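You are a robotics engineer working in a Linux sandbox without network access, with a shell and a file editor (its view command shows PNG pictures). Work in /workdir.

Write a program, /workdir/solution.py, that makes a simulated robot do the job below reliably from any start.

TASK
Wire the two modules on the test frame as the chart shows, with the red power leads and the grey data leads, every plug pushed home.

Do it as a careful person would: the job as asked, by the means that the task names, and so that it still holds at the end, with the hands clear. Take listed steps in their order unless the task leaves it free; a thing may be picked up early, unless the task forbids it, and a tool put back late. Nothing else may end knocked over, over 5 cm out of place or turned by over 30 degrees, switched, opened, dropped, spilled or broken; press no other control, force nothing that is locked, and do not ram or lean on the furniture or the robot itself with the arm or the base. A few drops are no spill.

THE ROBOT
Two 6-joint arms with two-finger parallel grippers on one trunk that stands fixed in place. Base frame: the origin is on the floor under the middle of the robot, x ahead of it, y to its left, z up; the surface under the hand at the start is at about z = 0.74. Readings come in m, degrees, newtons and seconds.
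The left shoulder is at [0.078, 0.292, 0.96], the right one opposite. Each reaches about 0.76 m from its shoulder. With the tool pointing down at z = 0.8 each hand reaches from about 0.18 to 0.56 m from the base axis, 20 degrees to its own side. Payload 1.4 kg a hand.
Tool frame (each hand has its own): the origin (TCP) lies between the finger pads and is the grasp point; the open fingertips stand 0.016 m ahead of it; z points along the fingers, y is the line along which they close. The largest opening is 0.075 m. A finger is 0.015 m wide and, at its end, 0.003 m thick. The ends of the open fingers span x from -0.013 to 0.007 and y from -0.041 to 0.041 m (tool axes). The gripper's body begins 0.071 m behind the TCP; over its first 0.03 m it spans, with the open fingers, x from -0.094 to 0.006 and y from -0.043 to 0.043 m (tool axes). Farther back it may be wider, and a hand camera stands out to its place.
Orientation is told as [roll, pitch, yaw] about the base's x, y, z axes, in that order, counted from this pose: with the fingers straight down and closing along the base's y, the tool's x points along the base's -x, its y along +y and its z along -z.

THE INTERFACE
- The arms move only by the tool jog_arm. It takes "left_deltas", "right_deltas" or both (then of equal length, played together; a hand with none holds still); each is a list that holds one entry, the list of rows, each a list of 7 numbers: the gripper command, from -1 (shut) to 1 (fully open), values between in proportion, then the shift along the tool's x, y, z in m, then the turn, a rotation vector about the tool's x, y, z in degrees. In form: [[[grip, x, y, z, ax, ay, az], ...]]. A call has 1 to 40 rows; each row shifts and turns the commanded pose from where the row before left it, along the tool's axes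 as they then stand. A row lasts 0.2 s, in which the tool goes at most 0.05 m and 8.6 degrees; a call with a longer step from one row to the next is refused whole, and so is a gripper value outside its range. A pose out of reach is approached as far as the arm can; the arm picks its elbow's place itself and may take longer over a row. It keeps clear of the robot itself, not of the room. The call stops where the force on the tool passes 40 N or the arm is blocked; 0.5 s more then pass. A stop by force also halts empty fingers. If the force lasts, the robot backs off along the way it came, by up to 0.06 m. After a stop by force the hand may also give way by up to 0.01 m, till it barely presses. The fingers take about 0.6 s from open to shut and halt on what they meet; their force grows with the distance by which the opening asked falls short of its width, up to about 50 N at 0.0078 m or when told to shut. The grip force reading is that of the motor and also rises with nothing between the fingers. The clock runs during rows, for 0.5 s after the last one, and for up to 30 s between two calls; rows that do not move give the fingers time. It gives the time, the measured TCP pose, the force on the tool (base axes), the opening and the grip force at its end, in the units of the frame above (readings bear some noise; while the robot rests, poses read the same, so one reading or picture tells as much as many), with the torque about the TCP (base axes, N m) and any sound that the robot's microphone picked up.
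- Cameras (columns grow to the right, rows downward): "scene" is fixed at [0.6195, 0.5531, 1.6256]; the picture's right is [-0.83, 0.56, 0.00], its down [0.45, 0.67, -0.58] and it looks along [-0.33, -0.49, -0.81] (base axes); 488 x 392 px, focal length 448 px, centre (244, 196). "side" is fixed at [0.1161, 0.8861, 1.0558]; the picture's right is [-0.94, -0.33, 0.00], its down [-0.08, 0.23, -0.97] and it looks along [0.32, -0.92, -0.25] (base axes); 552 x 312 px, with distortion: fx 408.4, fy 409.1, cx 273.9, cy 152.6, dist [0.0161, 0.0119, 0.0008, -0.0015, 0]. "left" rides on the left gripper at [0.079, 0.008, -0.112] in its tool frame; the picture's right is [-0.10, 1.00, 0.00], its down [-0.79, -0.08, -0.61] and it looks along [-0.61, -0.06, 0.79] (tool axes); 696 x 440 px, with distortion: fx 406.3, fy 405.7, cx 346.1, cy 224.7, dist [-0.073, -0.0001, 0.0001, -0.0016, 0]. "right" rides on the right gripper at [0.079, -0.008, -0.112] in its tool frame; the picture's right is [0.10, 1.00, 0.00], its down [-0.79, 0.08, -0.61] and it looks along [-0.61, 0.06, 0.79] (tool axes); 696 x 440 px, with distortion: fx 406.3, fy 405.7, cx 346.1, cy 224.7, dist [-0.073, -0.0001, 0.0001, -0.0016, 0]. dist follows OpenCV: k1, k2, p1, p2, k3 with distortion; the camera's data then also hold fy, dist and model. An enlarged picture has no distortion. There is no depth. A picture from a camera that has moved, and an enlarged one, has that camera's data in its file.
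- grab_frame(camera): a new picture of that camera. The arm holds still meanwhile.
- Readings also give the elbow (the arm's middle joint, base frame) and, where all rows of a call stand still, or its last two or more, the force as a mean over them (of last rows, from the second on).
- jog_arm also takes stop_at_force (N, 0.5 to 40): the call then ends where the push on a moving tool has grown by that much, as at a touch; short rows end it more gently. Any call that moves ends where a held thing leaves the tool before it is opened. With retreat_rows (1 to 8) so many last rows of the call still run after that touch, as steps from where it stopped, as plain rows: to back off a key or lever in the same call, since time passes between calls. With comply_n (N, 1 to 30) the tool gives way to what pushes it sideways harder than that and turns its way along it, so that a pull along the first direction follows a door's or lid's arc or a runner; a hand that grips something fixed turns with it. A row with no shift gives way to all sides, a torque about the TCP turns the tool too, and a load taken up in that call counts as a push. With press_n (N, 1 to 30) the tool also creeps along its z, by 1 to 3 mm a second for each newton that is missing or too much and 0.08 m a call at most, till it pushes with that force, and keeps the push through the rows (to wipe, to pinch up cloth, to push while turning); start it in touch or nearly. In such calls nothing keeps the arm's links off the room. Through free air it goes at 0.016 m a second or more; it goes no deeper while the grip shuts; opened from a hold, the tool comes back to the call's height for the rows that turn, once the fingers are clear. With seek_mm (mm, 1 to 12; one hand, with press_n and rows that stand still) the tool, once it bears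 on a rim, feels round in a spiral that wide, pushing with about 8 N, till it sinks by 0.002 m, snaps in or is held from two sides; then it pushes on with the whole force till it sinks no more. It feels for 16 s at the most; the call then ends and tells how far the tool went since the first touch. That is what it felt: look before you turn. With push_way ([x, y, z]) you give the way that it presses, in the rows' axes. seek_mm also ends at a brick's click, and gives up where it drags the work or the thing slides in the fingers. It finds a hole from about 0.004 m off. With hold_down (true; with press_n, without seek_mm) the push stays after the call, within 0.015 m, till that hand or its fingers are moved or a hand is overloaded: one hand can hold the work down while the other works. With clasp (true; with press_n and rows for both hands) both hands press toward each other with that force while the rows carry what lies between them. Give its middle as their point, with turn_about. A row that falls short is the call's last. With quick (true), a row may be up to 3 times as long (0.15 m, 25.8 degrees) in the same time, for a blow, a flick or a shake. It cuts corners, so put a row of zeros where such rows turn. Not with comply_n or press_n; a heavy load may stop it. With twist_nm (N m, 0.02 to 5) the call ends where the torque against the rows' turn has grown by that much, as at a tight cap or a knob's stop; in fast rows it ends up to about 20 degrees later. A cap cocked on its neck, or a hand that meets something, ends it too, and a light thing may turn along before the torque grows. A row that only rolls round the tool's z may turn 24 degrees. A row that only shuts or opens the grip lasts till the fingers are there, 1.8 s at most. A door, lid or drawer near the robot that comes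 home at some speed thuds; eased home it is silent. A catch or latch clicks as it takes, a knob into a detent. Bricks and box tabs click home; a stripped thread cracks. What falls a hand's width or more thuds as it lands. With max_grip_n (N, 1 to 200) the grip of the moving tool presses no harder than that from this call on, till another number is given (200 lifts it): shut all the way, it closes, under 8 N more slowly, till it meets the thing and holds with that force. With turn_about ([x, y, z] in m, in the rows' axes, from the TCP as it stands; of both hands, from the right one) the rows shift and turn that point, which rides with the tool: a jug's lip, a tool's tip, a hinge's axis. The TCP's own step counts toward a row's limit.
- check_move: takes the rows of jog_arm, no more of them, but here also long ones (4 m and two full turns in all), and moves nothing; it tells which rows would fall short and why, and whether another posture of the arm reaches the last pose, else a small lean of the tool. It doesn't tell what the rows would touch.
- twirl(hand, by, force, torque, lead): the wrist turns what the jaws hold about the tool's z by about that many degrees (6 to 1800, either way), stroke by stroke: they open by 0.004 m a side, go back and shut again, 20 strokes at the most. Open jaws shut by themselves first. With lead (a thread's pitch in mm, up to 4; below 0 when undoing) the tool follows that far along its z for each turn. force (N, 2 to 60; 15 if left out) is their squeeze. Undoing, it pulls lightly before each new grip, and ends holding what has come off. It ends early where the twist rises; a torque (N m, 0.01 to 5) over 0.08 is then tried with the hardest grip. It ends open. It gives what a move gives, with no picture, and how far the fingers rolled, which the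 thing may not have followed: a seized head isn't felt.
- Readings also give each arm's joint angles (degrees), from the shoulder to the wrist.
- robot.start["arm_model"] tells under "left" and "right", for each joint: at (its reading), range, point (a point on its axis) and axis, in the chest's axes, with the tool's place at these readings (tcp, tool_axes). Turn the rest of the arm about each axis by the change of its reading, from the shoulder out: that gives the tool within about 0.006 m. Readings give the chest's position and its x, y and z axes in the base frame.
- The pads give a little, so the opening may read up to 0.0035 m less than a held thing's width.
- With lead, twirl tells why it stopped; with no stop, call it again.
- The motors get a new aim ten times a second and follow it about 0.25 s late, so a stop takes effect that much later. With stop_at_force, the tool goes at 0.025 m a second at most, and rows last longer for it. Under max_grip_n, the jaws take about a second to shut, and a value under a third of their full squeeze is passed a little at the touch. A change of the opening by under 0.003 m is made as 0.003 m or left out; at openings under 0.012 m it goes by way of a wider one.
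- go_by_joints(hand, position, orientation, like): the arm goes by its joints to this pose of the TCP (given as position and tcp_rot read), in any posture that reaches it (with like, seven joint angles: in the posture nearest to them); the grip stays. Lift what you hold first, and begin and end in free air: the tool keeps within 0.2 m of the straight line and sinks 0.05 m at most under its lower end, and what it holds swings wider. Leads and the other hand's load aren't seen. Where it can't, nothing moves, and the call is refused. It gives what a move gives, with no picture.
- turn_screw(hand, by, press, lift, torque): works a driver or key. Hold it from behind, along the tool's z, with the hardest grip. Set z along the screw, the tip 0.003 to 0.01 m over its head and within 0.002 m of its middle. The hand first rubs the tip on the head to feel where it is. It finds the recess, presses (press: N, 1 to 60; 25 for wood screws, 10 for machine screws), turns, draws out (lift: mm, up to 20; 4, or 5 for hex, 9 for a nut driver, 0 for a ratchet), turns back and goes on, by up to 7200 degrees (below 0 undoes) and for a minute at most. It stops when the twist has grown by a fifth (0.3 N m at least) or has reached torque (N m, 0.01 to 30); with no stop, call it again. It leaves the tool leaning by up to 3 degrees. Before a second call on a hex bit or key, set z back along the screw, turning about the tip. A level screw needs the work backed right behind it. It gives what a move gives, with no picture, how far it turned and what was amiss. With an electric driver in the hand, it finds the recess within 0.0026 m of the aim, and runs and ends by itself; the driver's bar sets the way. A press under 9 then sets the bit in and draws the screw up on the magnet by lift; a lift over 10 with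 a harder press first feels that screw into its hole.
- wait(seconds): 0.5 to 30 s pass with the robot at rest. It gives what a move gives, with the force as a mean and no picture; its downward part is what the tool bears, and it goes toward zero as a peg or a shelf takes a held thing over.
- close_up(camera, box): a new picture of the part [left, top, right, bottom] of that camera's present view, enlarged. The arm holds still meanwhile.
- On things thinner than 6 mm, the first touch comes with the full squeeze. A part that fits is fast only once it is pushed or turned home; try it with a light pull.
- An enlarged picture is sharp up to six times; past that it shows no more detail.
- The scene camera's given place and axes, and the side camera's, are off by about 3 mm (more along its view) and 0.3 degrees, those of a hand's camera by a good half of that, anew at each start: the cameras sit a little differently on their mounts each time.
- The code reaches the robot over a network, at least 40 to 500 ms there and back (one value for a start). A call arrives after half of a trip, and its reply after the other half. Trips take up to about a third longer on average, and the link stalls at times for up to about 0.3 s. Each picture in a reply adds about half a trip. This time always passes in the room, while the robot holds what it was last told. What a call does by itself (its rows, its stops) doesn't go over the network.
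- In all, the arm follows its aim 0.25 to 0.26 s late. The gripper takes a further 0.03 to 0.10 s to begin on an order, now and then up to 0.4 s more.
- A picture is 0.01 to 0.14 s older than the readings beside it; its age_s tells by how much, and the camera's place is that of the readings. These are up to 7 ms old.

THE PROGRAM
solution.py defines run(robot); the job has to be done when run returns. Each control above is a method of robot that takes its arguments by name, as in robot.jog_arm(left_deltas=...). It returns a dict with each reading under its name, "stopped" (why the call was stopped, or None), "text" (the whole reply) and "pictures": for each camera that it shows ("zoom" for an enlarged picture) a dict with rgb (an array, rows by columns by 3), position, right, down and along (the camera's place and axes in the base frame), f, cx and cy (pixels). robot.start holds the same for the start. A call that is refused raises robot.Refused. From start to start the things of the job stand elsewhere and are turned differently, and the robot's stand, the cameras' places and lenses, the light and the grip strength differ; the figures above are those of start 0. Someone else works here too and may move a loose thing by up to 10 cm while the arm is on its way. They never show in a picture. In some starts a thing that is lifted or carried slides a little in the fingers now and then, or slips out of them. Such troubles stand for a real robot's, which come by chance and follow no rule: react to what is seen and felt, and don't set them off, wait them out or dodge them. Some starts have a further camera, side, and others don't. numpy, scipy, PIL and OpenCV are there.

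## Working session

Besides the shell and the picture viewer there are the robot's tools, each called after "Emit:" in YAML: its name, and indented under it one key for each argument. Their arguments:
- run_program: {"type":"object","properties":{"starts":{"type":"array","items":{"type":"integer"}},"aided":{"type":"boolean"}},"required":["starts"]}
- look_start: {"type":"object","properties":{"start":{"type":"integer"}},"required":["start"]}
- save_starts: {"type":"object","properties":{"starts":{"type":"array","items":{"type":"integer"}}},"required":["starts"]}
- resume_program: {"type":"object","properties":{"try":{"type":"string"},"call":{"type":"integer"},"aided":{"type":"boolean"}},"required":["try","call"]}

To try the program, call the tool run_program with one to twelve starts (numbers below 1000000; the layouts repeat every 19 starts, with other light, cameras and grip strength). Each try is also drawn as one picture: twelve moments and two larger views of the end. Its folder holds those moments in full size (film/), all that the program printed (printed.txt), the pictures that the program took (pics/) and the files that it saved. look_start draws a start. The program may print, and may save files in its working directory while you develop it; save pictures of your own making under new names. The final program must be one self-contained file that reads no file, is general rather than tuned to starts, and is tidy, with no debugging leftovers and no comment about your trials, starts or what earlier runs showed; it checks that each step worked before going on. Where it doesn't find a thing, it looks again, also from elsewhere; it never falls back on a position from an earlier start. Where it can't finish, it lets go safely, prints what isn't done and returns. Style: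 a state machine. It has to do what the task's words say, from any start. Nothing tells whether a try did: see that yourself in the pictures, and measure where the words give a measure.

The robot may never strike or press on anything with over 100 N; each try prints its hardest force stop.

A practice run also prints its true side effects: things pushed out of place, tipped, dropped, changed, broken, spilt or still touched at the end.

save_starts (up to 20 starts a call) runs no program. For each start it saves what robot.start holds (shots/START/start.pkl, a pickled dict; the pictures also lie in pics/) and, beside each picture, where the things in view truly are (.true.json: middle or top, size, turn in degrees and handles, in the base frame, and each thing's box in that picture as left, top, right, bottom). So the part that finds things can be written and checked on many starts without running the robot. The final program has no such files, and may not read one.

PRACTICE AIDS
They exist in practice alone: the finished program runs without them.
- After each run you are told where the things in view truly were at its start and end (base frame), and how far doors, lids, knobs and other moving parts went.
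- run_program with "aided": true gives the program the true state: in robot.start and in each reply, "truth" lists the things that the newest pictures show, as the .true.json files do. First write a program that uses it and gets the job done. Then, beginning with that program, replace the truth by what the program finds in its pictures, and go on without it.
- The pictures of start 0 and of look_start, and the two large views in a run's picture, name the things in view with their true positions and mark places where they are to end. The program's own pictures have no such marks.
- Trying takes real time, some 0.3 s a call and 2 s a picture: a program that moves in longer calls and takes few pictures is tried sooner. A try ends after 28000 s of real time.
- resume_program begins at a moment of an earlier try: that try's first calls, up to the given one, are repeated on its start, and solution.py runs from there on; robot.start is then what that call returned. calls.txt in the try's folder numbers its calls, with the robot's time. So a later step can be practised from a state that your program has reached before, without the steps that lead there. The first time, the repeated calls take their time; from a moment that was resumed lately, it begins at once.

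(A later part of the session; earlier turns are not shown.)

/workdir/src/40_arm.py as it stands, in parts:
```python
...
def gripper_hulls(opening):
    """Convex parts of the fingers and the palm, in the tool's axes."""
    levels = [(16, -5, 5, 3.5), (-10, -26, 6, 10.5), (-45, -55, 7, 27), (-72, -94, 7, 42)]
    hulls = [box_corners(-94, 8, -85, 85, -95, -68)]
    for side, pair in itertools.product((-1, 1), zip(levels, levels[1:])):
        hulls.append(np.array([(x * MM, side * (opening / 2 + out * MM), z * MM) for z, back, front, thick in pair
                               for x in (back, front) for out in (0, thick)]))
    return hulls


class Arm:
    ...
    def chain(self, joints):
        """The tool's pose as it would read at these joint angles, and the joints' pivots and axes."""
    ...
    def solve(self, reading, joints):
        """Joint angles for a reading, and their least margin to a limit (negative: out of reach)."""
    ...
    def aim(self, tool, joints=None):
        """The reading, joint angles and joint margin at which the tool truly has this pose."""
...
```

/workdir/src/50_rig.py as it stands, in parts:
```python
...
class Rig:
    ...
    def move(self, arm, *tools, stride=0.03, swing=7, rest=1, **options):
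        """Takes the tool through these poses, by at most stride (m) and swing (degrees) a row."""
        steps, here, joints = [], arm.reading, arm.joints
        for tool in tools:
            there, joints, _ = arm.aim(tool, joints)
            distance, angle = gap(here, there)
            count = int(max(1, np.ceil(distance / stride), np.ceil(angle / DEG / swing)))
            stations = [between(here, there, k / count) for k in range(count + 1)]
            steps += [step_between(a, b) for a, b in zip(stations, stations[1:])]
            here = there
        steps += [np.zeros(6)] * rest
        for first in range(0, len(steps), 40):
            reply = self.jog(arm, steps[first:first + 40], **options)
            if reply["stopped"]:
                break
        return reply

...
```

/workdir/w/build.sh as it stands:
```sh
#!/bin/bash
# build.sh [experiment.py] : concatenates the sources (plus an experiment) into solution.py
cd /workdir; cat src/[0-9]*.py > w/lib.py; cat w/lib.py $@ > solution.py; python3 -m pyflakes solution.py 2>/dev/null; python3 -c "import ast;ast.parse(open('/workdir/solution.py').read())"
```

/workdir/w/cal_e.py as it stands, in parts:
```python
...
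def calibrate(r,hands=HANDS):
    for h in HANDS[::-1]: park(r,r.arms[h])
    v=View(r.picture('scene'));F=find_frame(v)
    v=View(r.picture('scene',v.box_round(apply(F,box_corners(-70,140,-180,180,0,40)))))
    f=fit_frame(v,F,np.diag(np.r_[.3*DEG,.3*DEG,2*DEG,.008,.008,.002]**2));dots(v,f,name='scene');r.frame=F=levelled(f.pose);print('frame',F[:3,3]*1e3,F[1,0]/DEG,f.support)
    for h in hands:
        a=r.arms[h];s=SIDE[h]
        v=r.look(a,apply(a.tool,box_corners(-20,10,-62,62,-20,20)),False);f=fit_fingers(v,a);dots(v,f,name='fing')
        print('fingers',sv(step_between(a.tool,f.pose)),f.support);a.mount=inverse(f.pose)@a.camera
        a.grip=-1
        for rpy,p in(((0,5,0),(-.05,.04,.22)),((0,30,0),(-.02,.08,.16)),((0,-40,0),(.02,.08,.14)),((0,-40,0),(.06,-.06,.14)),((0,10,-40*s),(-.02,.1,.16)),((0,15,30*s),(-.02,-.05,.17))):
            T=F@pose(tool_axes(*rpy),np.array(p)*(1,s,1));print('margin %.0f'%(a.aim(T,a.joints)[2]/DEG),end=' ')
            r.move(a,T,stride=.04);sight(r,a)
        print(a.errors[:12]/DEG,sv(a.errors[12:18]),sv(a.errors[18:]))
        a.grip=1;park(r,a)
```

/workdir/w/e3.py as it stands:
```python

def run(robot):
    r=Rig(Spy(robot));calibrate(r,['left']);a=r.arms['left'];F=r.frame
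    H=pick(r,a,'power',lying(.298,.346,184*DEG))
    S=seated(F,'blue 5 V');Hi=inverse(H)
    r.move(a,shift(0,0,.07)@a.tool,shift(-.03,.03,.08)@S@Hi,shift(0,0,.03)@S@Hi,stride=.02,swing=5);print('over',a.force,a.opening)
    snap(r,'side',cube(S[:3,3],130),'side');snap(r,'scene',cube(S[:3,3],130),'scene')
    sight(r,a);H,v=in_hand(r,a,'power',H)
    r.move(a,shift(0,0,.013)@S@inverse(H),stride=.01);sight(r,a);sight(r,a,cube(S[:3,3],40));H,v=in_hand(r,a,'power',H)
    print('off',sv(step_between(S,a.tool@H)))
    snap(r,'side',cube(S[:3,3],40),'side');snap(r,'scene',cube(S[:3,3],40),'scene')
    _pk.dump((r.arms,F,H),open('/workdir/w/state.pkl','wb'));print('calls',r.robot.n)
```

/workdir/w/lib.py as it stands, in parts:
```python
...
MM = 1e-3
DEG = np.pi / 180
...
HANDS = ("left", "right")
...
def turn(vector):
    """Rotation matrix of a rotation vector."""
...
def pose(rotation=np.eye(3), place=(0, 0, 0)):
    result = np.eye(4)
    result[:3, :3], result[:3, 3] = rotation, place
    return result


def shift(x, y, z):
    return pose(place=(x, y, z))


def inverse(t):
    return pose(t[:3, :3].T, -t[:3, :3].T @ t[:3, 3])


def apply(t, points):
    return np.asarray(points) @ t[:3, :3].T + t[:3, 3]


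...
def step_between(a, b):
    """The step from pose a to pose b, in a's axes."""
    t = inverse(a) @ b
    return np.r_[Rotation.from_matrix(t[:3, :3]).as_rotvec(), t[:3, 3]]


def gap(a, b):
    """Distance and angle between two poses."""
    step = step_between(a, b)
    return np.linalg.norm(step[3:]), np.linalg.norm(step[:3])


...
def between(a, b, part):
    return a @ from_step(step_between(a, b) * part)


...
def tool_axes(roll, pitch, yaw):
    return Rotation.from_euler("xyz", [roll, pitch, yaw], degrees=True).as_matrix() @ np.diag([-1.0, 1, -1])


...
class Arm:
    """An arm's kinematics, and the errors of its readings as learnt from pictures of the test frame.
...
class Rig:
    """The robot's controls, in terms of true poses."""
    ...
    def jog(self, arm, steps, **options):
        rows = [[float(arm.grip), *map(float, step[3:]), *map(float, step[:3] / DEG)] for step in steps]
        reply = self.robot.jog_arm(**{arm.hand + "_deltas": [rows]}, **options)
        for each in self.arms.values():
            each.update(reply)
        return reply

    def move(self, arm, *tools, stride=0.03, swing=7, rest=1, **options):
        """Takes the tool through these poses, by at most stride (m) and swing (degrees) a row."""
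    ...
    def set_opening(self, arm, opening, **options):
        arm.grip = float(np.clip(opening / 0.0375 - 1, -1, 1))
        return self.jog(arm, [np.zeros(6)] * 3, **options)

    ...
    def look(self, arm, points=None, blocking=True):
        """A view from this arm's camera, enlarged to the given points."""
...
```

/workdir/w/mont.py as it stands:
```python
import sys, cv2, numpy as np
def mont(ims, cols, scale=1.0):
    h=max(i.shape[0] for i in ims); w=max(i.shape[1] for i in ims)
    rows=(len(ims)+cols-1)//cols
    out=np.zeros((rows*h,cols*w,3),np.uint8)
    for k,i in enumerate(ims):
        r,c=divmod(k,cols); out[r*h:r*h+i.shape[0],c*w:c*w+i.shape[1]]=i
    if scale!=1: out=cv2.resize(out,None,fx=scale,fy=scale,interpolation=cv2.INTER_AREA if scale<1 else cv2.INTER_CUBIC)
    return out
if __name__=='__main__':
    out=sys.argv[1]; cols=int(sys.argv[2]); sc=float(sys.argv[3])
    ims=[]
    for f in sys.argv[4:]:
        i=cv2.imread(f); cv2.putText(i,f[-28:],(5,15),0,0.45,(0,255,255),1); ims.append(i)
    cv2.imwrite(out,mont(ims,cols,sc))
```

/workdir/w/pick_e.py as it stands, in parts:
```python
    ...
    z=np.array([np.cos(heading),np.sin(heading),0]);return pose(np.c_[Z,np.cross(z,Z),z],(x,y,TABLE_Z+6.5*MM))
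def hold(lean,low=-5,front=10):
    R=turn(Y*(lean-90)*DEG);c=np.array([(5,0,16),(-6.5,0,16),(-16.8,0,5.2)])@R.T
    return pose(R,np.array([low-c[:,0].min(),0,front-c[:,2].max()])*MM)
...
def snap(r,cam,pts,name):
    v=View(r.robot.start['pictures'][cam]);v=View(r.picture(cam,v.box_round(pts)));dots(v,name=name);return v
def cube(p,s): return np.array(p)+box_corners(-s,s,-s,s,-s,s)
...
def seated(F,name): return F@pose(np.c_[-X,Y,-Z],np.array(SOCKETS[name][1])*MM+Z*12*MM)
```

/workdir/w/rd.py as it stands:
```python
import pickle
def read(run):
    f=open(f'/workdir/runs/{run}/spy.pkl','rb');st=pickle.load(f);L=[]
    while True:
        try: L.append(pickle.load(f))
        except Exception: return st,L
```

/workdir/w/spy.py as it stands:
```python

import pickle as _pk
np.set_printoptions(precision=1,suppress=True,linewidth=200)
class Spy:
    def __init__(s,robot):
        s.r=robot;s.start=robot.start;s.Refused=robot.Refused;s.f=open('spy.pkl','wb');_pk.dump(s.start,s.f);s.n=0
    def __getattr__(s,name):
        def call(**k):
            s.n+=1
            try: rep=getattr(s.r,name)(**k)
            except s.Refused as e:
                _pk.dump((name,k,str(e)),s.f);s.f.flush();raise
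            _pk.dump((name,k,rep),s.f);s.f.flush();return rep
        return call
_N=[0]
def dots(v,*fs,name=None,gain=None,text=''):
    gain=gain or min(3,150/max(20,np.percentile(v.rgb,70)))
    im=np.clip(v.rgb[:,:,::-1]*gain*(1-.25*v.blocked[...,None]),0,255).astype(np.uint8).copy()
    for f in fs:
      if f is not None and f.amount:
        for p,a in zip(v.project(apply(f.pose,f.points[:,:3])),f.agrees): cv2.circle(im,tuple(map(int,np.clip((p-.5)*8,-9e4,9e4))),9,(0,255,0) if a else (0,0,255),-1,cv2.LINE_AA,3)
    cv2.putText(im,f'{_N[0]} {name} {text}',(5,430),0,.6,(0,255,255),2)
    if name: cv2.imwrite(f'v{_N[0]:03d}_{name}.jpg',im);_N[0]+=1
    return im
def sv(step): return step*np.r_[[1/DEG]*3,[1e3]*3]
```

View /workdir/w/a.png

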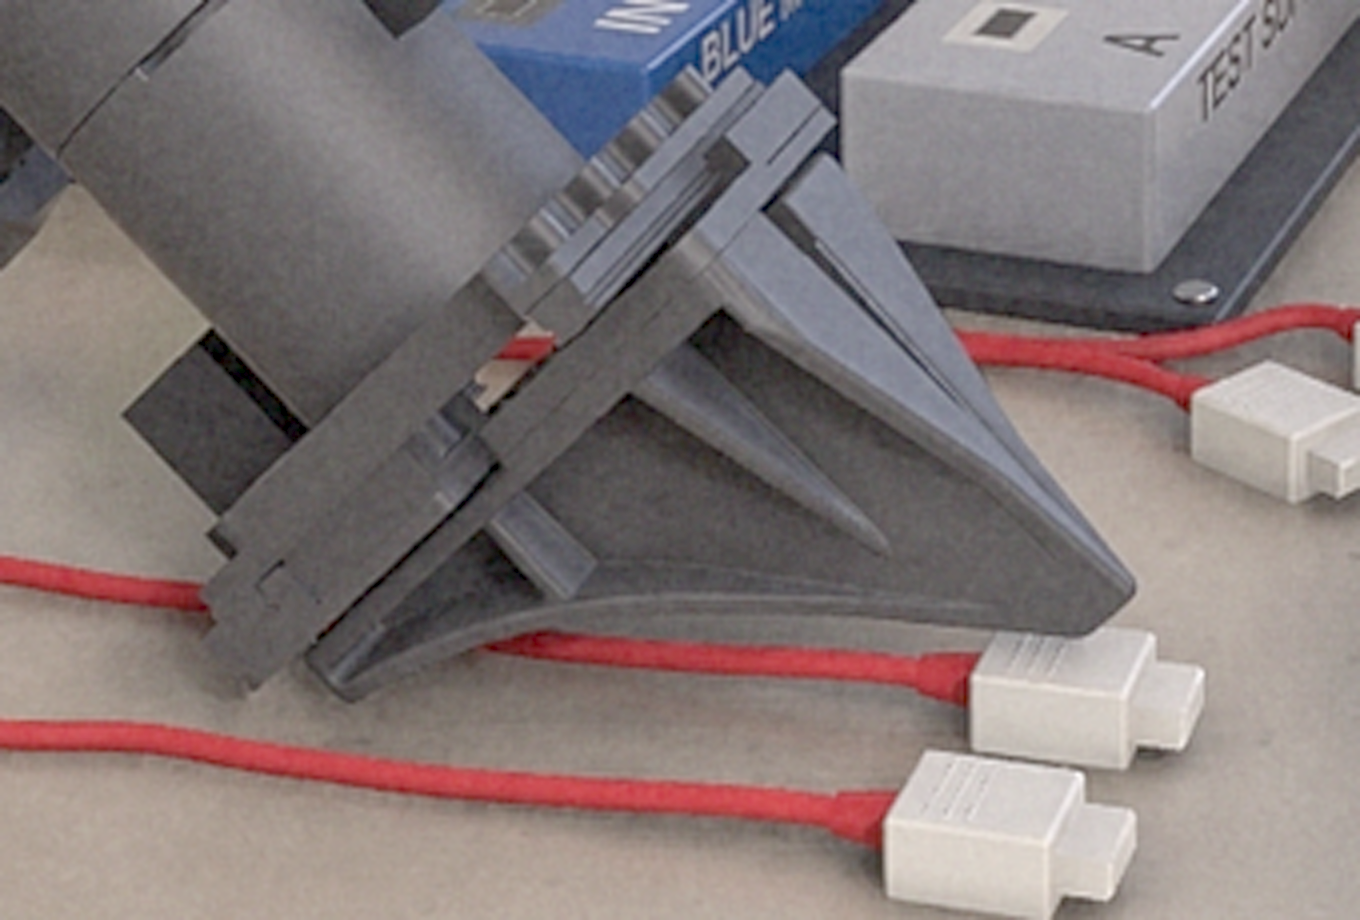

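```bash
cd /workdir/w && python3 - <<'E'
from rd import read
st,L=read('008_start0')
for i in (3,4,6,8,24,27,29):
    n,k,r=L[i]
    if 'text' in r: print(i+1,len(list(k.values())[0][0]),r['stopped'],[l for l in r['text'].split('\n') if not l.startswith(('left_','right_','chest'))], [x for x in r if not x.startswith(('left_','right_','chest'))])
E
cat > e4.py <<'E'

def run(robot):
    r=Rig(Spy(robot));calibrate(r,['left']);a=r.arms['left'];F=r.frame
    r.set_opening(a,.03)
    r.move(a,pose(tool_axes(0,0,0),(.25,.45,.85)))
    for b in(0,20,30,34,38,42,46):
        R=tool_axes(0,b,0);c=np.array([(5,0,16),(-6.5,0,16),(-94,0,-71)])@R.T*MM
        T=pose(R,(.25,.45,.74-c[:,2].min()))
        r.move(a,shift(0,0,.022)@T,stride=.02)
        rep=r.move(a,shift(0,0,-.008)@T,stride=.002,stop_at_force=6,rest=0)
        t=a.tool;c=apply(t,np.array([(5,0,16),(-6.5,0,16),(-94,0,-71)])*MM)[:,2]-.74
        print(b,'pitch %.1f'%(np.arcsin(-t[0,2])/DEG),'z %.1f'%(t[2,3]*1e3-740),c*1e3,a.force,rep['left_ft_torque'],rep['stopped'])
        if b>=38: snap(r,'side',cube(t[:3,3]+X*.05,50),'side')
        r.move(a,shift(0,0,.022)@T,stride=.02)
E
./build.sh w/spy.py w/cal_e.py w/pick_e.py w/e4.py
```

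```text
4 1 None ['2.34 times; it has an f, cx and cy of its own'] ['stopped', 'text', '2.34 times; it has an f, cx and cy of its own', 'pictures']
5 1 None ['1.58 times; it has an f, cx and cy of its own'] ['stopped', 'text', '1.58 times; it has an f, cx and cy of its own', 'pictures']
7 1 None ['taken'] ['stopped', 'text', 'taken', 'pictures']
9 1 None ['taken'] ['stopped', 'text', 'taken', 'pictures']
25 5 None ['clock: 44.1', "left joints allow a turn about the tool's z of: [120.0, -120.0]"] ['stopped', 'text', 'clock', "left joints allow a turn about the tool's z of", 'pictures']
28 5 None ['clock: 47.2', 'left hand out of reach, approached as far as the arm can: row 3 (row 3: joint 4 at its end (1 is at the shoulder); short by 0.008 m and 0.0 degrees)', "left joints allow a turn about the tool's z of: [120.0, -120.0]"] ['stopped', 'text', 'clock', 'left hand out of reach, approached as far as the arm can', "left joints allow a turn about the tool's z of", 'pictures']
30 26 None ['clock: 48.5', 'left hand out of reach, approached as far as the arm can: row 1 (row 1: joint 4 at its end (1 is at the shoulder); short by 0.01 m and 0.0 degrees)', "left joints allow a turn about the tool's z of: [120.0, -120.0]"] ['stopped', 'text', 'clock', 'left hand out of reach, approached as far as the arm can', "left joints allow a turn about the tool's z of", 'pictures']
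```

Emit:
run_program:
  starts: [0]

```text
start 0: the program ran to its end; ended at 81 s after 44 calls; force stops 0; side effects: none; picture: runs/009_start0/film.png
truly, at the start (base frame, m): red power lead middle [0.411, 0.375, 0.743]; power plug middle [0.296, 0.388, 0.746], turned -86.0 degrees; power plug middle [0.299, 0.346, 0.746], turned -86.0 degrees; red power lead middle [0.39, 0.228, 0.743]; power plug middle [0.293, 0.249, 0.746], turned -116.0 degrees; power plug middle [0.274, 0.212, 0.746], turned -116.0 degrees; grey data lead middle [0.495, -0.204, 0.743]; data plug middle [0.387, -0.182, 0.746], turned -99.0 degrees; data plug middle [0.381, -0.223, 0.746], turned -99.0 degrees; grey data lead middle [0.336, -0.208, 0.744]; data plug middle [0.247, -0.153, 0.746], turned -64.0 degrees; data plug middle [0.266, -0.19, 0.746], turned -64.0 degrees; wiring chart middle [0.71, -0.032, 0.873], turned -102.0 degrees
truly, at the end (base frame, m): red power lead middle [0.411, 0.375, 0.743]; power plug middle [0.296, 0.388, 0.746], turned -86.0 degrees; power plug middle [0.299, 0.346, 0.746], turned -86.0 degrees; red power lead middle [0.39, 0.228, 0.743]; power plug middle [0.293, 0.249, 0.746], turned -116.0 degrees; power plug middle [0.274, 0.212, 0.746], turned -116.0 degrees; grey data lead middle [0.495, -0.204, 0.743]; data plug middle [0.387, -0.182, 0.746], turned -99.0 degrees; data plug middle [0.381, -0.223, 0.746], turned -99.0 degrees; grey data lead middle [0.336, -0.208, 0.744]; data plug middle [0.247, -0.153, 0.746], turned -64.0 degrees; data plug middle [0.266, -0.19, 0.746], turned -64.0 degrees; relay middle [0.355, 0.545, 0.752], turned -89.0 degrees; power supply middle [0.525, 0.625, 0.755], turned -87.0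 degrees
frame [369.7  37.3 740. ] 0.04450164905750405 0.9863731656184487
fingers [-0.   0.1  0.   3.2 -0.5  0.2] 0.9878048780487805
margin 7 left frame [ -4.3  -2.7   2.5  -4.4 -11.7   1.2] sup 0.96 am 215 True
margin -17 left frame [-0.3 -0.2 -0.4  1.4 -0.7  1.6] sup 0.98 am 176 True
margin 52 left frame [-0.1  0.1 -0.3 -0.7  0.7  1.1] sup 0.95 am 141 True
margin 57 left frame [-0.1 -0.1  0.1 -0.3  0.7  0.2] sup 0.99 am 85 True
margin 7 left frame [-0.1 -0.3 -0.  -0.9  0.2  0.1] sup 0.98 am 155 True
margin 1 left frame [-0.   0.1 -0.1  0.5 -0.3  0.1] sup 0.97 am 178 True
[ 0.5  0.3 -1.  -3.   0.9 -2.9  0.   0.3  0.7  6.5  0.5  0. ] [ 0.1 -0.6  0.1 -7.2 -0.4 -4.8] [ 0.  -0.2  0.  -3.2 -0.9 -1.1]
0 pitch -0.1 z 15.4 [-0.7 -0.6 86.5] [ 1.9 -0.4  0.4] [0.04, 0.0, -0.03] stopped in row 15 (left hand): the force on the tool changed by as much as was asked; the commanded pose now lies on the row's line, as far along as the tool got
20 pitch 20.5 z 16.8 [ 3.6 -0.4 50.5] [1.9 1.  1. ] [0.06, 0.03, 0.0] stopped in row 14 (left hand): the force on the tool changed by as much as was asked; the commanded pose now lies on the row's line, as far along as the tool got
30 pitch 30.8 z 17.2 [ 6.   0.1 30.1] [ 2.1  0.7 -0.1] [-0.04, 0.04, -0.01] stopped in row 15 (left hand): the force on the tool changed by as much as was asked; the commanded pose now lies on the row's line, as far along as the tool got
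34 pitch 34.3 z 16.5 [ 6.1 -0.4 22.2] [ 1.7 -0.2 -1.3] [0.0, 0.02, -0.01] stopped in row 15 (left hand): the force on the tool changed by as much as was asked; the commanded pose now lies on the row's line, as far along as the tool got
38 pitch 38.3 z 16.5 [ 7.1 -0.1 13.9] [ 2.2  1.1 -0.1] [-0.04, -0.12, -0.01] stopped in row 15 (left hand): the force on the tool changed by as much as was asked; the commanded pose now lies on the row's line, as far along as the tool got
42 pitch 42.3 z 23.4 [15.   7.2 12.7] [1.3 0.8 0.7] [-0.01, -0.07, 0.03] stopped in row 11 (left hand): the force on the tool changed by as much as was asked; the commanded pose now lies on the row's line, as far along as the tool got
46 pitch 46.2 z 30.5 [23.1 14.8 11.8] [2.6 1.4 0.4] [-0.01, -0.17, -0.01] stopped in row 9 (left hand): the force on the tool changed by as much as was asked; the commanded pose now lies on the row's line, as far along as the tool got
```

```bash
cd /workdir && python3 - <<'E'
s=open('src/40_arm.py').read()
s=s.replace("levels = [(16, -5, 5, 3.5), (-10, -26, 6, 10.5), (-45, -55, 7, 27), (-72, -94, 7, 42)]","levels = [(16, -6, 5, 3.2), (-10, -26, 5.5, 9), (-28, -45, 6, 15), (-53, -93, 7, 38), (-72, -94, 7, 42)]")
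s+='''
    def eased(self, reading, joints):
        """The reading and its joint angles, leaning less where the wrist would pass its limit."""
        for _ in range(6):
            joints, margin = self.solve(reading, joints)
            excess = joints[3] - (self.limits[3, 1] - 1.5 * DEG)
            if excess < 0:
                break
            swing = turn(self.chain(joints)[2][3] * -(excess + 0.2 * DEG))
            reading = pose(swing @ reading[:3, :3], reading[:3, 3])
        return reading, joints, margin
'''
open('src/40_arm.py','w').write(s)
s=open('src/50_rig.py').read()
old=s[s.index("        steps, here, joints = [], arm.reading, arm.joints"):s.index("        steps += [np.zeros(6)] * rest")]
new='''        stations, here, joints = [arm.reading], arm.reading, arm.joints
        for tool in tools:
            there = arm.aim(tool, joints)[0]
            distance, angle = gap(here, there)
            count = int(max(1, np.ceil(distance / stride), np.ceil(angle / DEG / swing)))
            for k in range(1, count + 1):
                station, joints, _ = arm.eased(between(here, there, k / count), joints)
                parts = int(np.ceil(gap(stations[-1], station)[1] / DEG / 8.3 + 1e-9))
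                stations += [between(stations[-1], station, j / parts) for j in range(1, parts + 1)]
            here = there
        steps = [step_between(a, b) for a, b in zip(stations, stations[1:])]
'''
s=s.replace(old,new)
open('src/50_rig.py','w').write(s)
s=open('w/pick_e.py').read()
s=s.replace("lean=44","lean=37").replace("def hold(lean,low=-5,front=10)","def hold(lean,low=-4,front=8)")
open('w/pick_e.py','w').write(s)
s=open('w/e3.py').read()
s=s.replace("_pk.dump((r.arms,F,H),","_pk.dump(({h:r.arms[h].__dict__ for h in HANDS},F,H),")
open('w/e3.py','w').write(s)
E
sed -i 's/(0,5,0),(-.05,.04,.22)/(0,0,0),(-.05,.04,.22)/; s/((0,30,0),(-.02,.08,.16))/((0,20,0),(-.04,.1,.12))/; s/((0,15,30\*s),(-.02,-.05,.17))/((0,0,30*s),(-.02,-.05,.15))/; s/((0,-40,0),(.02,.08,.14)),((0,-40,0),(.06,-.06,.14))/((0,-45,0),(-.02,.08,.12)),((0,-45,0),(.0,-.06,.12))/' w/cal_e.py
w/build.sh w/spy.py w/cal_e.py w/pick_e.py w/e3.py
```

```text
(no output)
```

Emit:
run_program:
  starts: [0]

```text
start 0: the program ran to its end; ended at 69 s after 40 calls; force stops 0; side effects: tw red0 b is still touched; picture: runs/010_start0/film.png
truly, at the start (base frame, m): red power lead middle [0.411, 0.375, 0.743]; power plug middle [0.296, 0.388, 0.746], turned -86.0 degrees; power plug middle [0.299, 0.346, 0.746], turned -86.0 degrees; red power lead middle [0.39, 0.228, 0.743]; power plug middle [0.293, 0.249, 0.746], turned -116.0 degrees; power plug middle [0.274, 0.212, 0.746], turned -116.0 degrees; grey data lead middle [0.495, -0.204, 0.743]; data plug middle [0.387, -0.182, 0.746], turned -99.0 degrees; data plug middle [0.381, -0.223, 0.746], turned -99.0 degrees; grey data lead middle [0.336, -0.208, 0.744]; data plug middle [0.247, -0.153, 0.746], turned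 -64.0 degrees; data plug middle [0.266, -0.19, 0.746], turned -64.0 degrees; wiring chart middle [0.71, -0.032, 0.873], turned -102.0 degrees
truly, at the end (base frame, m): red power lead middle [0.507, 0.207, 0.79]; power plug middle [0.394, 0.309, 0.75], turned -140.0 degrees; power plug middle [0.475, 0.122, 0.805], turned -91.0 degrees; red power lead middle [0.39, 0.228, 0.743]; power plug middle [0.293, 0.249, 0.746], turned -116.0 degrees; power plug middle [0.274, 0.212, 0.746], turned -116.0 degrees; grey data lead middle [0.495, -0.204, 0.743]; data plug middle [0.387, -0.182, 0.746], turned -99.0 degrees; data plug middle [0.381, -0.223, 0.746], turned -99.0 degrees; grey data lead middle [0.336, -0.208, 0.744]; data plug middle [0.247, -0.153, 0.746], turned -64.0 degrees; data plug middle [0.266, -0.19, 0.746], turned -64.0 degrees; wiring chart middle [0.71, -0.032, 0.873], turned -102.0 degrees
frame [369.7  37.3 740. ] 0.04391889723796186 0.9863731656184487
fingers [-0.   0.1  0.   3.2 -0.5  0.2] 0.975609756097561
margin 12 left frame [ -4.2  -2.8   2.2  -4.9 -10.9  -0.5] sup 0.96 am 243 True
margin 9 left frame [-0.5 -0.4 -0.4  3.  -2.8  2.1] sup 0.98 am 87 True
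margin 37 left frame [-0.1  0.1 -0.1 -0.8  0.1  0.3] sup 0.95 am 224 True
margin 55 left frame [-0.  -0.   0.1  0.2  1.   0.7] sup 0.96 am 153 True
margin 7 left frame [-0.1 -0.1 -0.1 -0.1  0.7  0.3] sup 0.99 am 138 True
margin 14 left frame [-0.   0.2  0.1 -0.2  0.3  0.7] sup 0.97 am 182 True
[ 0.4 -0.  -0.5 -3.3  0.8 -3.1  0.   0.6 -0.1  5.1  1.   0. ] [ 0.2 -0.5  0.1 -8.7 -1.7 -3.7] [-0.1 -0.1  0.  -2.9  0.3 -0.6]
plug [-0.2  0.1 -0.4  0.4 -1.1  0.2] 1.00 margin 11
plug [ 0.2  0.  -1.1 -0.3  0.3 -0.3] 1.00 margin 11
down [-0.1  0.1  0.1  0.2 -0.1 -0.2] [-1.9 -0.1  1.4] None
shut 0.0192 [-2.6 -0.5  1.1] [-0.1  0.1  0.1  0.2 -0.2 -0.2] None
up 0.0192 [ 0.4  0.  -1.3] None
in hand [ 0.3 -2.7 -0.8 -0.2  0.4  0.6] 0.93 39 [0.5 1.8 0.8 1.1 0.1 0.2]
over [-2.4  1.6  1.5] 0.019
left frame [-0.   0.2 -0.1  0.5  0.2 -0.2] sup 0.90 am 91 True
in hand [-0.9  5.9 -0.6  2.  -0.2  1.7] 0.47 21 [1.  3.4 1.5 1.7 0.3 0.3]
left frame [ 0.   0.1 -0.1  0.1  0.5 -0. ] sup 0.86 am 92 True
left frame [ 0.1  0.1 -0.1  0.2  0.3 -0.2] sup 0.91 am 82 True
in hand [-0.3 10.7 -1.9  5.4  1.3  0.5] 0.60 27 [0.6 2.  1.4 1.1 0.2 0.1]
off [ -0.2  10.6  -2.1   4.5   0.7 -13.1]
calls 40
```

```bash
cd /workdir && python3 w/mont.py w/a.png 3 .75 runs/010_start0/v0{11,12,13,14,15,17,18,19,20}*.jpg
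```

```text
(no output)
```

View /workdir/w/a.png

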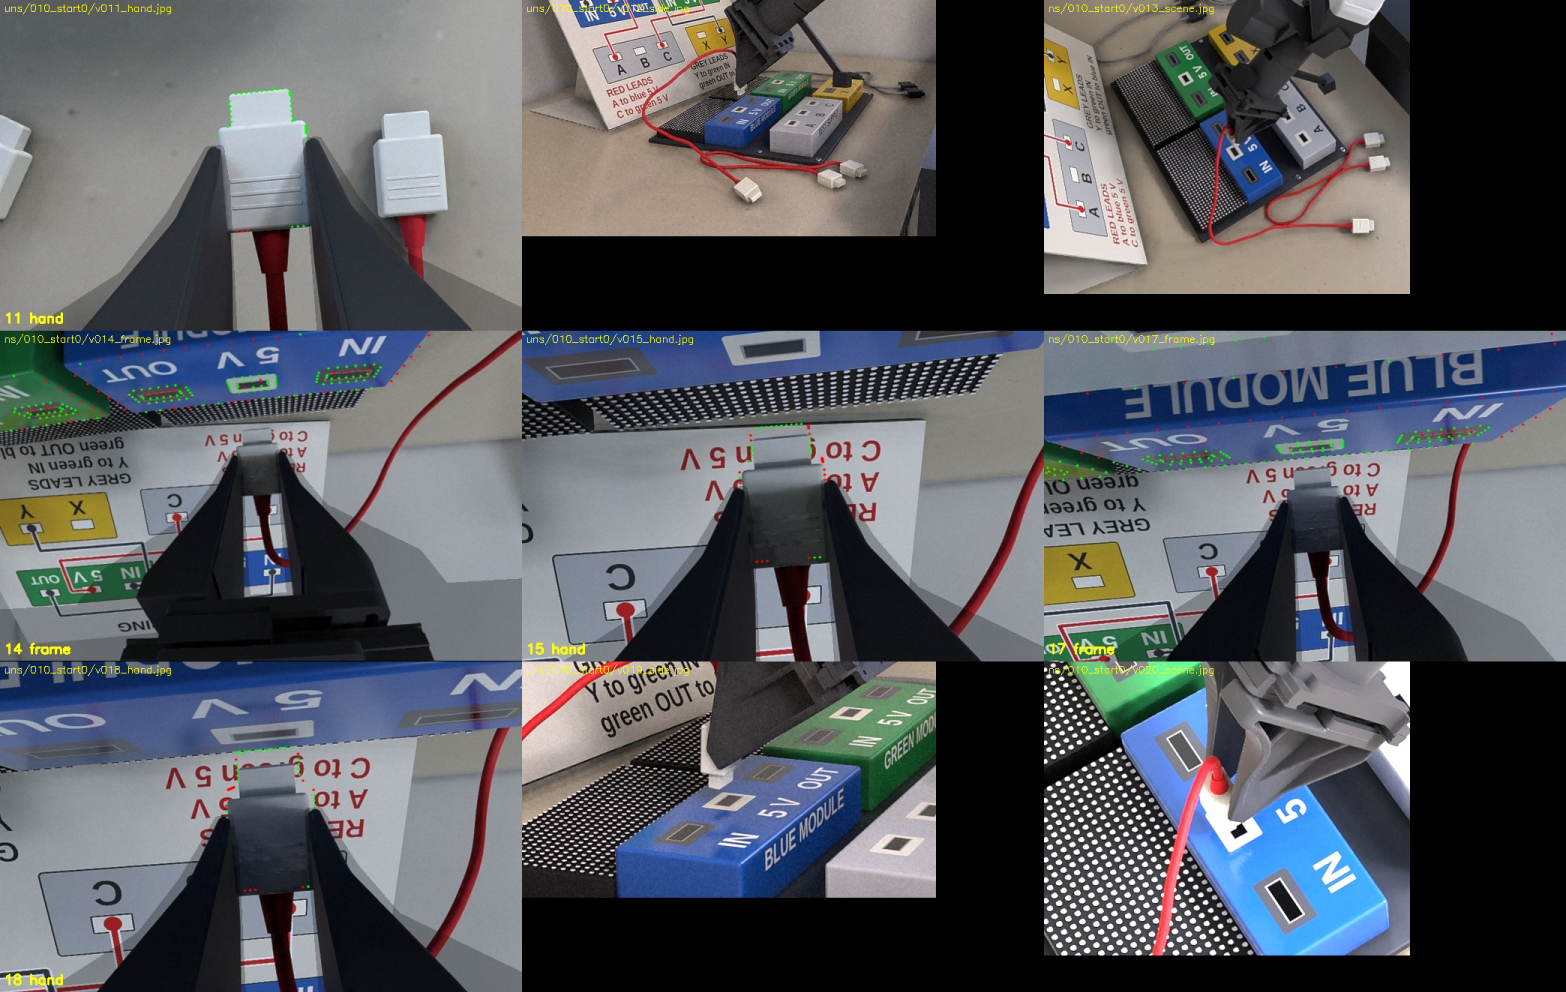

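```bash
cd /workdir && cat > w/res_e.py <<'E'

def resume(robot):
    A,F,H=_pk.load(open('/workdir/w/state.pkl','rb'));r=Rig.__new__(Rig);st=robot.start;r.robot=Spy(robot);r.arms={}
    for h in HANDS:
        a=Arm.__new__(Arm);a.__dict__=A[h];r.arms[h]=a
    r.frame=F;r.robot.start=_pk.load(open('/workdir/shots/0/start.pkl','rb'));return r,F,H
def notes(rep): return [l for l in rep['text'].split('\n') if not l.startswith(('left_','right_','chest','left joints','right joints'))]
E
cat > w/e5.py <<'E'

def run(robot):
    r,F,H=resume(robot);a=r.arms['left'];H=inverse(hold(37));S=seated(F,'blue 5 V')
    def show(t,rep): print(t,sv(step_between(S,a.tool@H)),a.force,a.opening,notes(rep))
    show('over',r.move(a,shift(0,0,.0105)@S@inverse(H),stride=.005))
    show('over',r.move(a,shift(0,0,.0105)@S@inverse(H),stride=.005))
    dots(r.look(a,cube(S[:3,3],22)),name='hand');snap(r,'side',cube(S[:3,3],20),'side')
    show('touch',r.move(a,shift(0,0,-.004)@S@inverse(H),stride=.002,stop_at_force=5,rest=0))
    dots(r.look(a,cube(S[:3,3],22)),name='hand');snap(r,'side',cube(S[:3,3],20),'side')
    show('seek',r.jog(a,[np.zeros(6)]*5,press_n=20,seek_mm=4,push_way=H[:3,2].tolist()))
    dots(r.look(a,cube(S[:3,3],22)),name='hand');snap(r,'side',cube(S[:3,3],20),'side')
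    show('press',r.jog(a,[np.zeros(6)]*8,press_n=30,push_way=H[:3,2].tolist()))
    dots(r.look(a,cube(S[:3,3],22)),name='hand');snap(r,'side',cube(S[:3,3],20),'side')
    show('open',r.set_opening(a,.032))
    dots(r.look(a,cube(S[:3,3],22)),name='hand');snap(r,'side',cube(S[:3,3],20),'side')
    r.move(a,shift(-.04,0,.03)@a.tool,stride=.01)
    dots(r.look(a,cube(S[:3,3],22)),name='hand');snap(r,'side',cube(S[:3,3],20),'side')
E
w/build.sh w/spy.py w/cal_e.py w/pick_e.py w/res_e.py w/e5.py
```

```text
(no output)
```

Emit:
resume_program:
  try: "010_start0"
  call: 40

```text
start 0: the program ran to its end; ended at 86 s after 19 calls; force stops 2, the hardest at 46 N; side effects: none; picture: runs/011_start0/film.png
truly, at the start (base frame, m): red power lead middle [0.411, 0.375, 0.743]; power plug middle [0.296, 0.388, 0.746], turned -86.0 degrees; power plug middle [0.299, 0.346, 0.746], turned -86.0 degrees; red power lead middle [0.39, 0.228, 0.743]; power plug middle [0.293, 0.249, 0.746], turned -116.0 degrees; power plug middle [0.274, 0.212, 0.746], turned -116.0 degrees; grey data lead middle [0.495, -0.204, 0.743]; data plug middle [0.387, -0.182, 0.746], turned -99.0 degrees; data plug middle [0.381, -0.223, 0.746], turned -99.0 degrees; grey data lead middle [0.336, -0.208, 0.744]; data plug middle [0.247, -0.153, 0.746], turned -64.0 degrees; data plug middle [0.266, -0.19, 0.746], turned -64.0 degrees; wiring chart middle [0.71, -0.032, 0.873], turned -102.0 degrees
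truly, at the end (base frame, m): red power lead middle [0.508, 0.214, 0.781]; power plug middle [0.394, 0.309, 0.75], turned -110.0 degrees; power plug middle [0.472, 0.126, 0.795], turned -89.0 degrees; red power lead middle [0.39, 0.228, 0.743]; power plug middle [0.293, 0.249, 0.746], turned -116.0 degrees; power plug middle [0.274, 0.212, 0.746], turned -116.0 degrees; grey data lead middle [0.495, -0.204, 0.743]; data plug middle [0.387, -0.182, 0.746], turned -99.0 degrees; data plug middle [0.381, -0.223, 0.746], turned -99.0 degrees; grey data lead middle [0.336, -0.208, 0.744]; data plug middle [0.247, -0.153, 0.746], turned -64.0 degrees; data plug middle [0.266, -0.19, 0.746], turned -64.0 degrees; wiring chart middle [0.71, -0.032, 0.873], turned -102.0 degrees
over [ -0.3  -0.4   0.2  -0.7   0.5 -11.2] [-1.6  0.6  0.2] 0.019 ['clock: 69.7']
over [  0.2   0.1  -0.1  -0.3  -0.2 -10.4] [-1.4  0.6 -0.2] 0.019 ['clock: 70.8']
touch [ 0.3 -0.1 -0.2 -0.7  0.1 -8. ] [-2.6  0.5  0.1] 0.019 ['clock: 72.9', "stopped in row 4 (left hand): the force on the tool changed by as much as was asked; the commanded pose now lies on the row's line, as far along as the tool got"]
seek [-0.  -6.4 -2.1  0.7  2.1 -4.8] [-11.7   2.3   9. ] 0.0192 ['clock: 79.1', 'the left tool went since the first touch: [-0.0027, 0.0004, -0.0026]', 'stops so far: 1, the hardest at 44 N', 'stopped in row 5 (left hand): the force on the tool passed its limit at 44 N (the readings are from after the stop); the commanded pose is now the measured one']
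press [-0.5 -7.8 -2.6 -1.9  1.9 -5.8] [-2.9 -0.1  0.6] 0.0192 ['clock: 80.9', 'stops so far: 2, the hardest at 46 N', 'stopped in row 3 (left hand): the force on the tool passed its limit at 46 N (the readings are from after the stop); the commanded pose is now the measured one']
open [-0.5 -7.7 -2.5 -1.7  1.9 -5.6] [-0.8  0.3 -2. ] 0.0322 ['clock: 83.0', 'stops so far: 2, the hardest at 46 N']
```

```bash
cd /workdir && python3 w/mont.py w/a.png 4 .6 runs/011_start0/v0*.jpg
```

```text
(no output)
```

View /workdir/w/a.png

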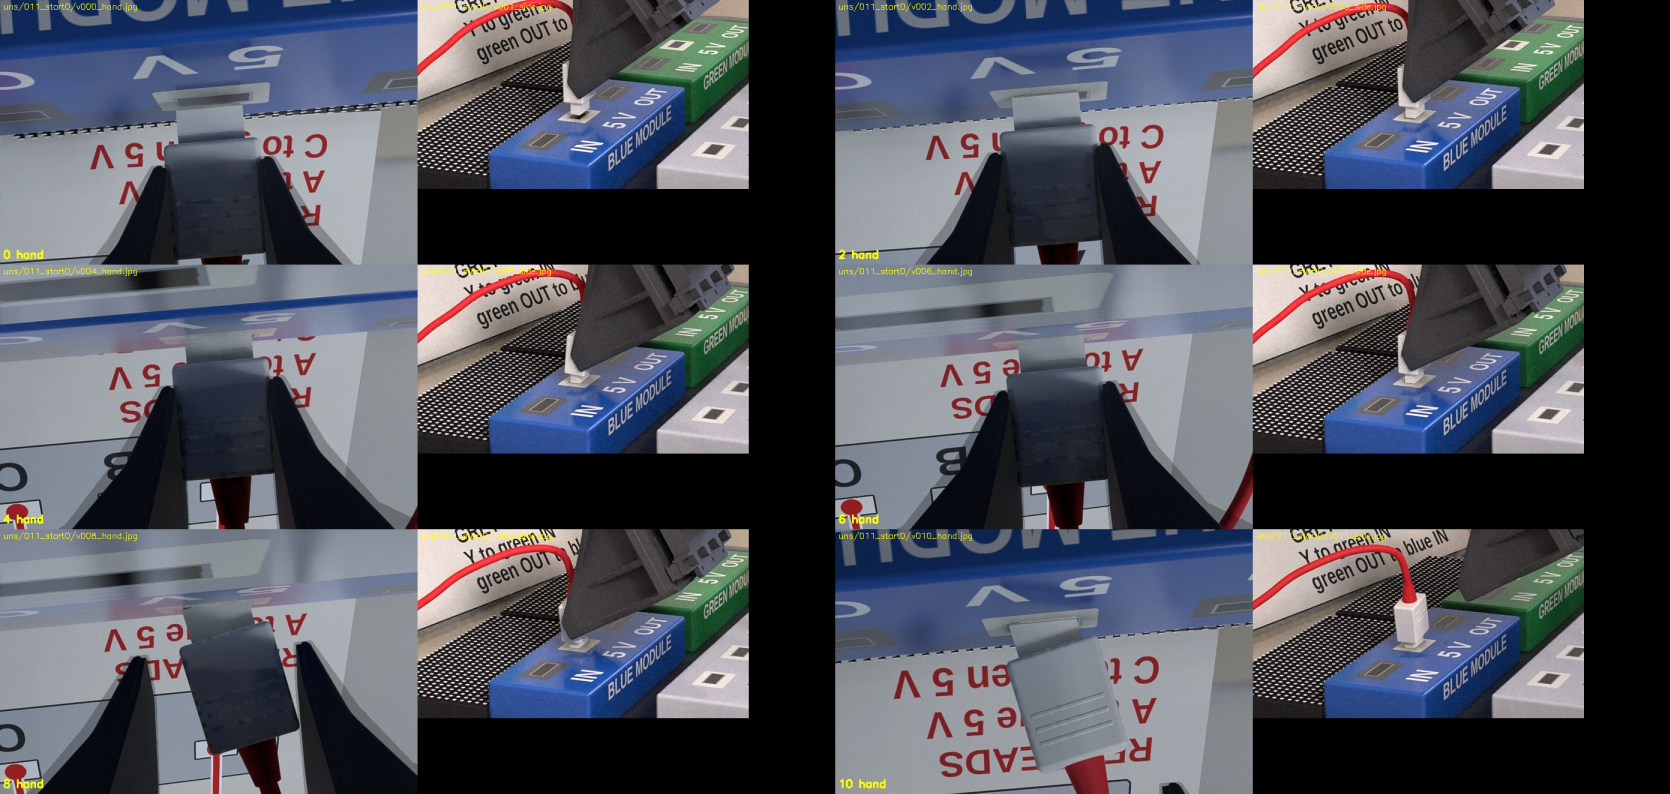

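```bash
cd /workdir && python3 - <<'E'
import cv2,numpy as np,sys
sys.path.insert(0,'w')
from mont import mont
import glob
ims=[]
for k in (0,2,4,10):
    i=cv2.imread(glob.glob(f'runs/011_start0/v{k:03d}*')[0])[90:290,230:470];ims.append(cv2.resize(i,None,fx=1.7,fy=1.7,interpolation=cv2.INTER_CUBIC))
for k in (1,3,5,11):
    i=cv2.imread(glob.glob(f'runs/011_start0/v{k:03d}*')[0])[110:210,205:325];ims.append(cv2.resize(i,None,fx=3.4,fy=3.4,interpolation=cv2.INTER_CUBIC))
cv2.imwrite('w/a.png',mont(ims,4))
E
cd w; python3 - <<'E'
from rd import read
st,L=read('011_start0')
for i,(n,k,r) in enumerate(L):
    if n=='jog_arm': print(i+1,r.get('left_position'),r.get('left_tcp_rot'),r.get('left_ft_force'),r.get('left_ft_torque'),r.get('left_joint angles'))
E
```

```text
1 [0.4642, 0.1274, 0.7933] [-1.7, -49.7, 2.7] [-1.6, 0.6, 0.2] [-0.03, -0.05, -0.04] [29.4, 29.4, 0.0, 128.3, -23.4, 112.4, 21.8]
2 [0.4637, 0.1267, 0.7928] [-2.4, -49.1, 3.6] [-1.4, 0.6, -0.2] [0.01, -0.01, 0.01] [29.3, 29.4, 0.0, 127.9, -22.4, 112.0, 22.6]
5 [0.4641, 0.127, 0.7903] [-2.5, -49.3, 3.8] [-2.6, 0.5, 0.1] [0.03, -0.03, 0.06] [29.3, 30.0, 0.0, 128.1, -23.3, 112.1, 22.6]
8 [0.4633, 0.1283, 0.7849] [-2.5, -55.8, 5.5] [-11.7, 2.3, 9.0] [-0.08, -0.1, 0.01] [31.1, 32.3, 0.0, 132.8, -35.9, 117.2, 22.2]
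11 [0.4662, 0.1279, 0.7855] [-1.8, -57.2, 5.4] [-2.9, -0.1, 0.6] [0.04, -0.08, 0.0] [31.5, 33.1, 0.0, 132.8, -37.8, 118.6, 21.7]
14 [0.4659, 0.1279, 0.7853] [-1.8, -57.1, 5.3] [-0.8, 0.3, -2.0] [0.02, -0.11, 0.01] [31.5, 33.0, 0.0, 132.8, -37.7, 118.5, 21.7]
17 [0.4253, 0.129, 0.8137] [-1.4, -56.3, 4.8] [2.0, -1.2, -2.1] [-0.03, 0.01, 0.0] [35.1, 21.9, 0.0, 140.2, -31.8, 120.9, 24.5]
```

View /workdir/w/a.png

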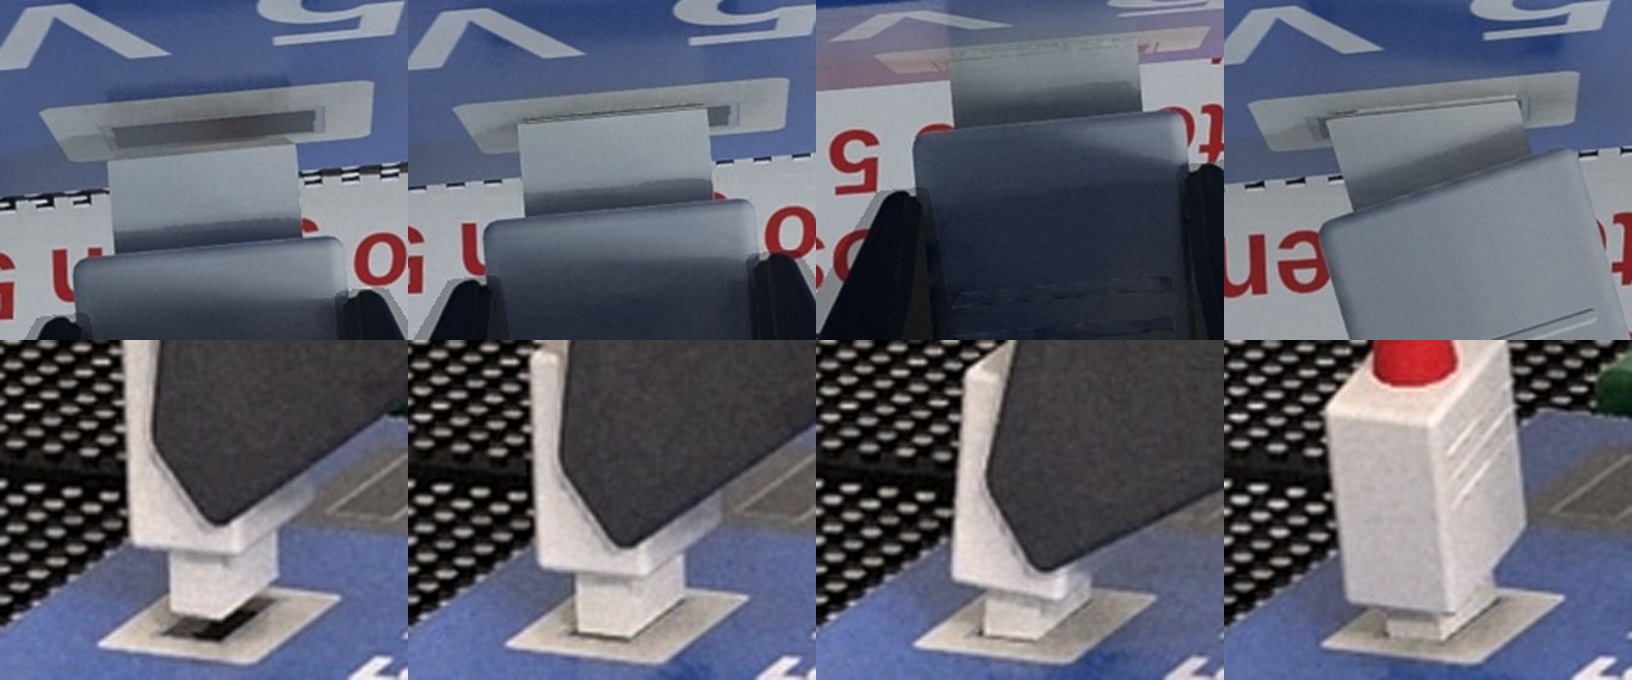

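```bash
cd /workdir && cat > w/e6.py <<'E'

def run(robot):
    r,F,H=resume(robot);a=r.arms['left'];H=inverse(hold(37))
    c=H@shift(.001,0,-.003)   # grip centre in tool
    c=c[:3,3]
    def at(x,z,th): return F@pose(tool_axes(0,th,0),np.array([x,75,z])*MM)@shift(*-c)
    def show(t,rep): print(t,(inverse(F)@a.tool@shift(*c))[:3,3]*1e3,a.force,a.opening,rep['left_gripper_force'],notes(rep)[1:])
    W=apply(F,(.025,.075,.05))
    r.move(a,shift(0,0,.03)@a.tool,at(42,80,-18),at(42,52,-18),stride=.015);snap(r,'side',cube(W,20),'side')
    show('light',r.jog(a,[np.zeros(6)]*5,max_grip_n=3));snap(r,'side',cube(W,20),'side')
    for x in(36,32,29,27):
        show('push',r.move(a,at(x,52,-18),stride=.002));snap(r,'side',cube(W,20),'side')
    show('hard',r.jog(a,[np.zeros(6)]*5,max_grip_n=200))
    r.move(a,at(35,55,-18),at(35,80,-18),stride=.01);snap(r,'side',cube(W+Z*.03,20),'side');dots(r.look(a,cube(a.tool[:3,3],25)),name='hand')
    r.move(a,F@pose(tool_axes(0,0,0),(-.02,.24,.09)));dots(r.look(a,cube(a.tool[:3,3],25)),name='hand');snap(r,'side',cube(a.tool[:3,3],20),'side')
    _pk.dump(({h:r.arms[h].__dict__ for h in HANDS},F,H),open('/workdir/w/state2.pkl','wb'));print('calls',r.robot.n)
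E
w/build.sh w/spy.py w/cal_e.py w/pick_e.py w/res_e.py w/e6.py
```

```text
(no output)
```

Emit:
resume_program:
  try: "010_start0"
  call: 40

```text
start 0: the program ran to its end; ended at 89 s after 19 calls; force stops 0; side effects: tw red0 b is still touched; picture: runs/012_start0/film.png
truly, at the start (base frame, m): red power lead middle [0.411, 0.375, 0.743]; power plug middle [0.296, 0.388, 0.746], turned -86.0 degrees; power plug middle [0.299, 0.346, 0.746], turned -86.0 degrees; red power lead middle [0.39, 0.228, 0.743]; power plug middle [0.293, 0.249, 0.746], turned -116.0 degrees; power plug middle [0.274, 0.212, 0.746], turned -116.0 degrees; grey data lead middle [0.495, -0.204, 0.743]; data plug middle [0.387, -0.182, 0.746], turned -99.0 degrees; data plug middle [0.381, -0.223, 0.746], turned -99.0 degrees; grey data lead middle [0.336, -0.208, 0.744]; data plug middle [0.247, -0.153, 0.746], turned -64.0 degrees; data plug middle [0.266, -0.19, 0.746], turned -64.0 degrees; wiring chart middle [0.71, -0.032, 0.873], turned -102.0 degrees
truly, at the end (base frame, m): red power lead middle [0.448, 0.313, 0.779]; power plug middle [0.332, 0.307, 0.747], turned -75.0 degrees; power plug middle [0.356, 0.279, 0.816], turned -90.0 degrees; red power lead middle [0.39, 0.228, 0.743]; power plug middle [0.293, 0.249, 0.746], turned -116.0 degrees; power plug middle [0.274, 0.212, 0.746], turned -116.0 degrees; grey data lead middle [0.495, -0.204, 0.743]; data plug middle [0.387, -0.182, 0.746], turned -99.0 degrees; data plug middle [0.381, -0.223, 0.746], turned -99.0 degrees; grey data lead middle [0.336, -0.208, 0.744]; data plug middle [0.247, -0.153, 0.746], turned -64.0 degrees; data plug middle [0.266, -0.19, 0.746],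 turned -64.0 degrees; power supply middle [0.525, 0.625, 0.755], turned -87.0 degrees
light [43.8 74.9 52.9] [-1.1  0.4  0.4] 0.0198 6.2 []
push [36.8 75.3 51.2] [ 3.  -1.6 -0.7] 0.0198 6.6 []
push [35.9 74.7 53.2] [ 5.2  0.1 -2.1] 0.0198 6.3 []
push [35.5 74.3 53.1] [ 2.9 -0.6 -0.8] 0.0198 6.1 []
push [32.9 74.9 53.8] [3.2 1.3 0. ] 0.0198 6.4 []
hard [32.8 74.9 53.7] [ 2.2  1.6 -0.4] 0.019 47.9 []
calls 19
```

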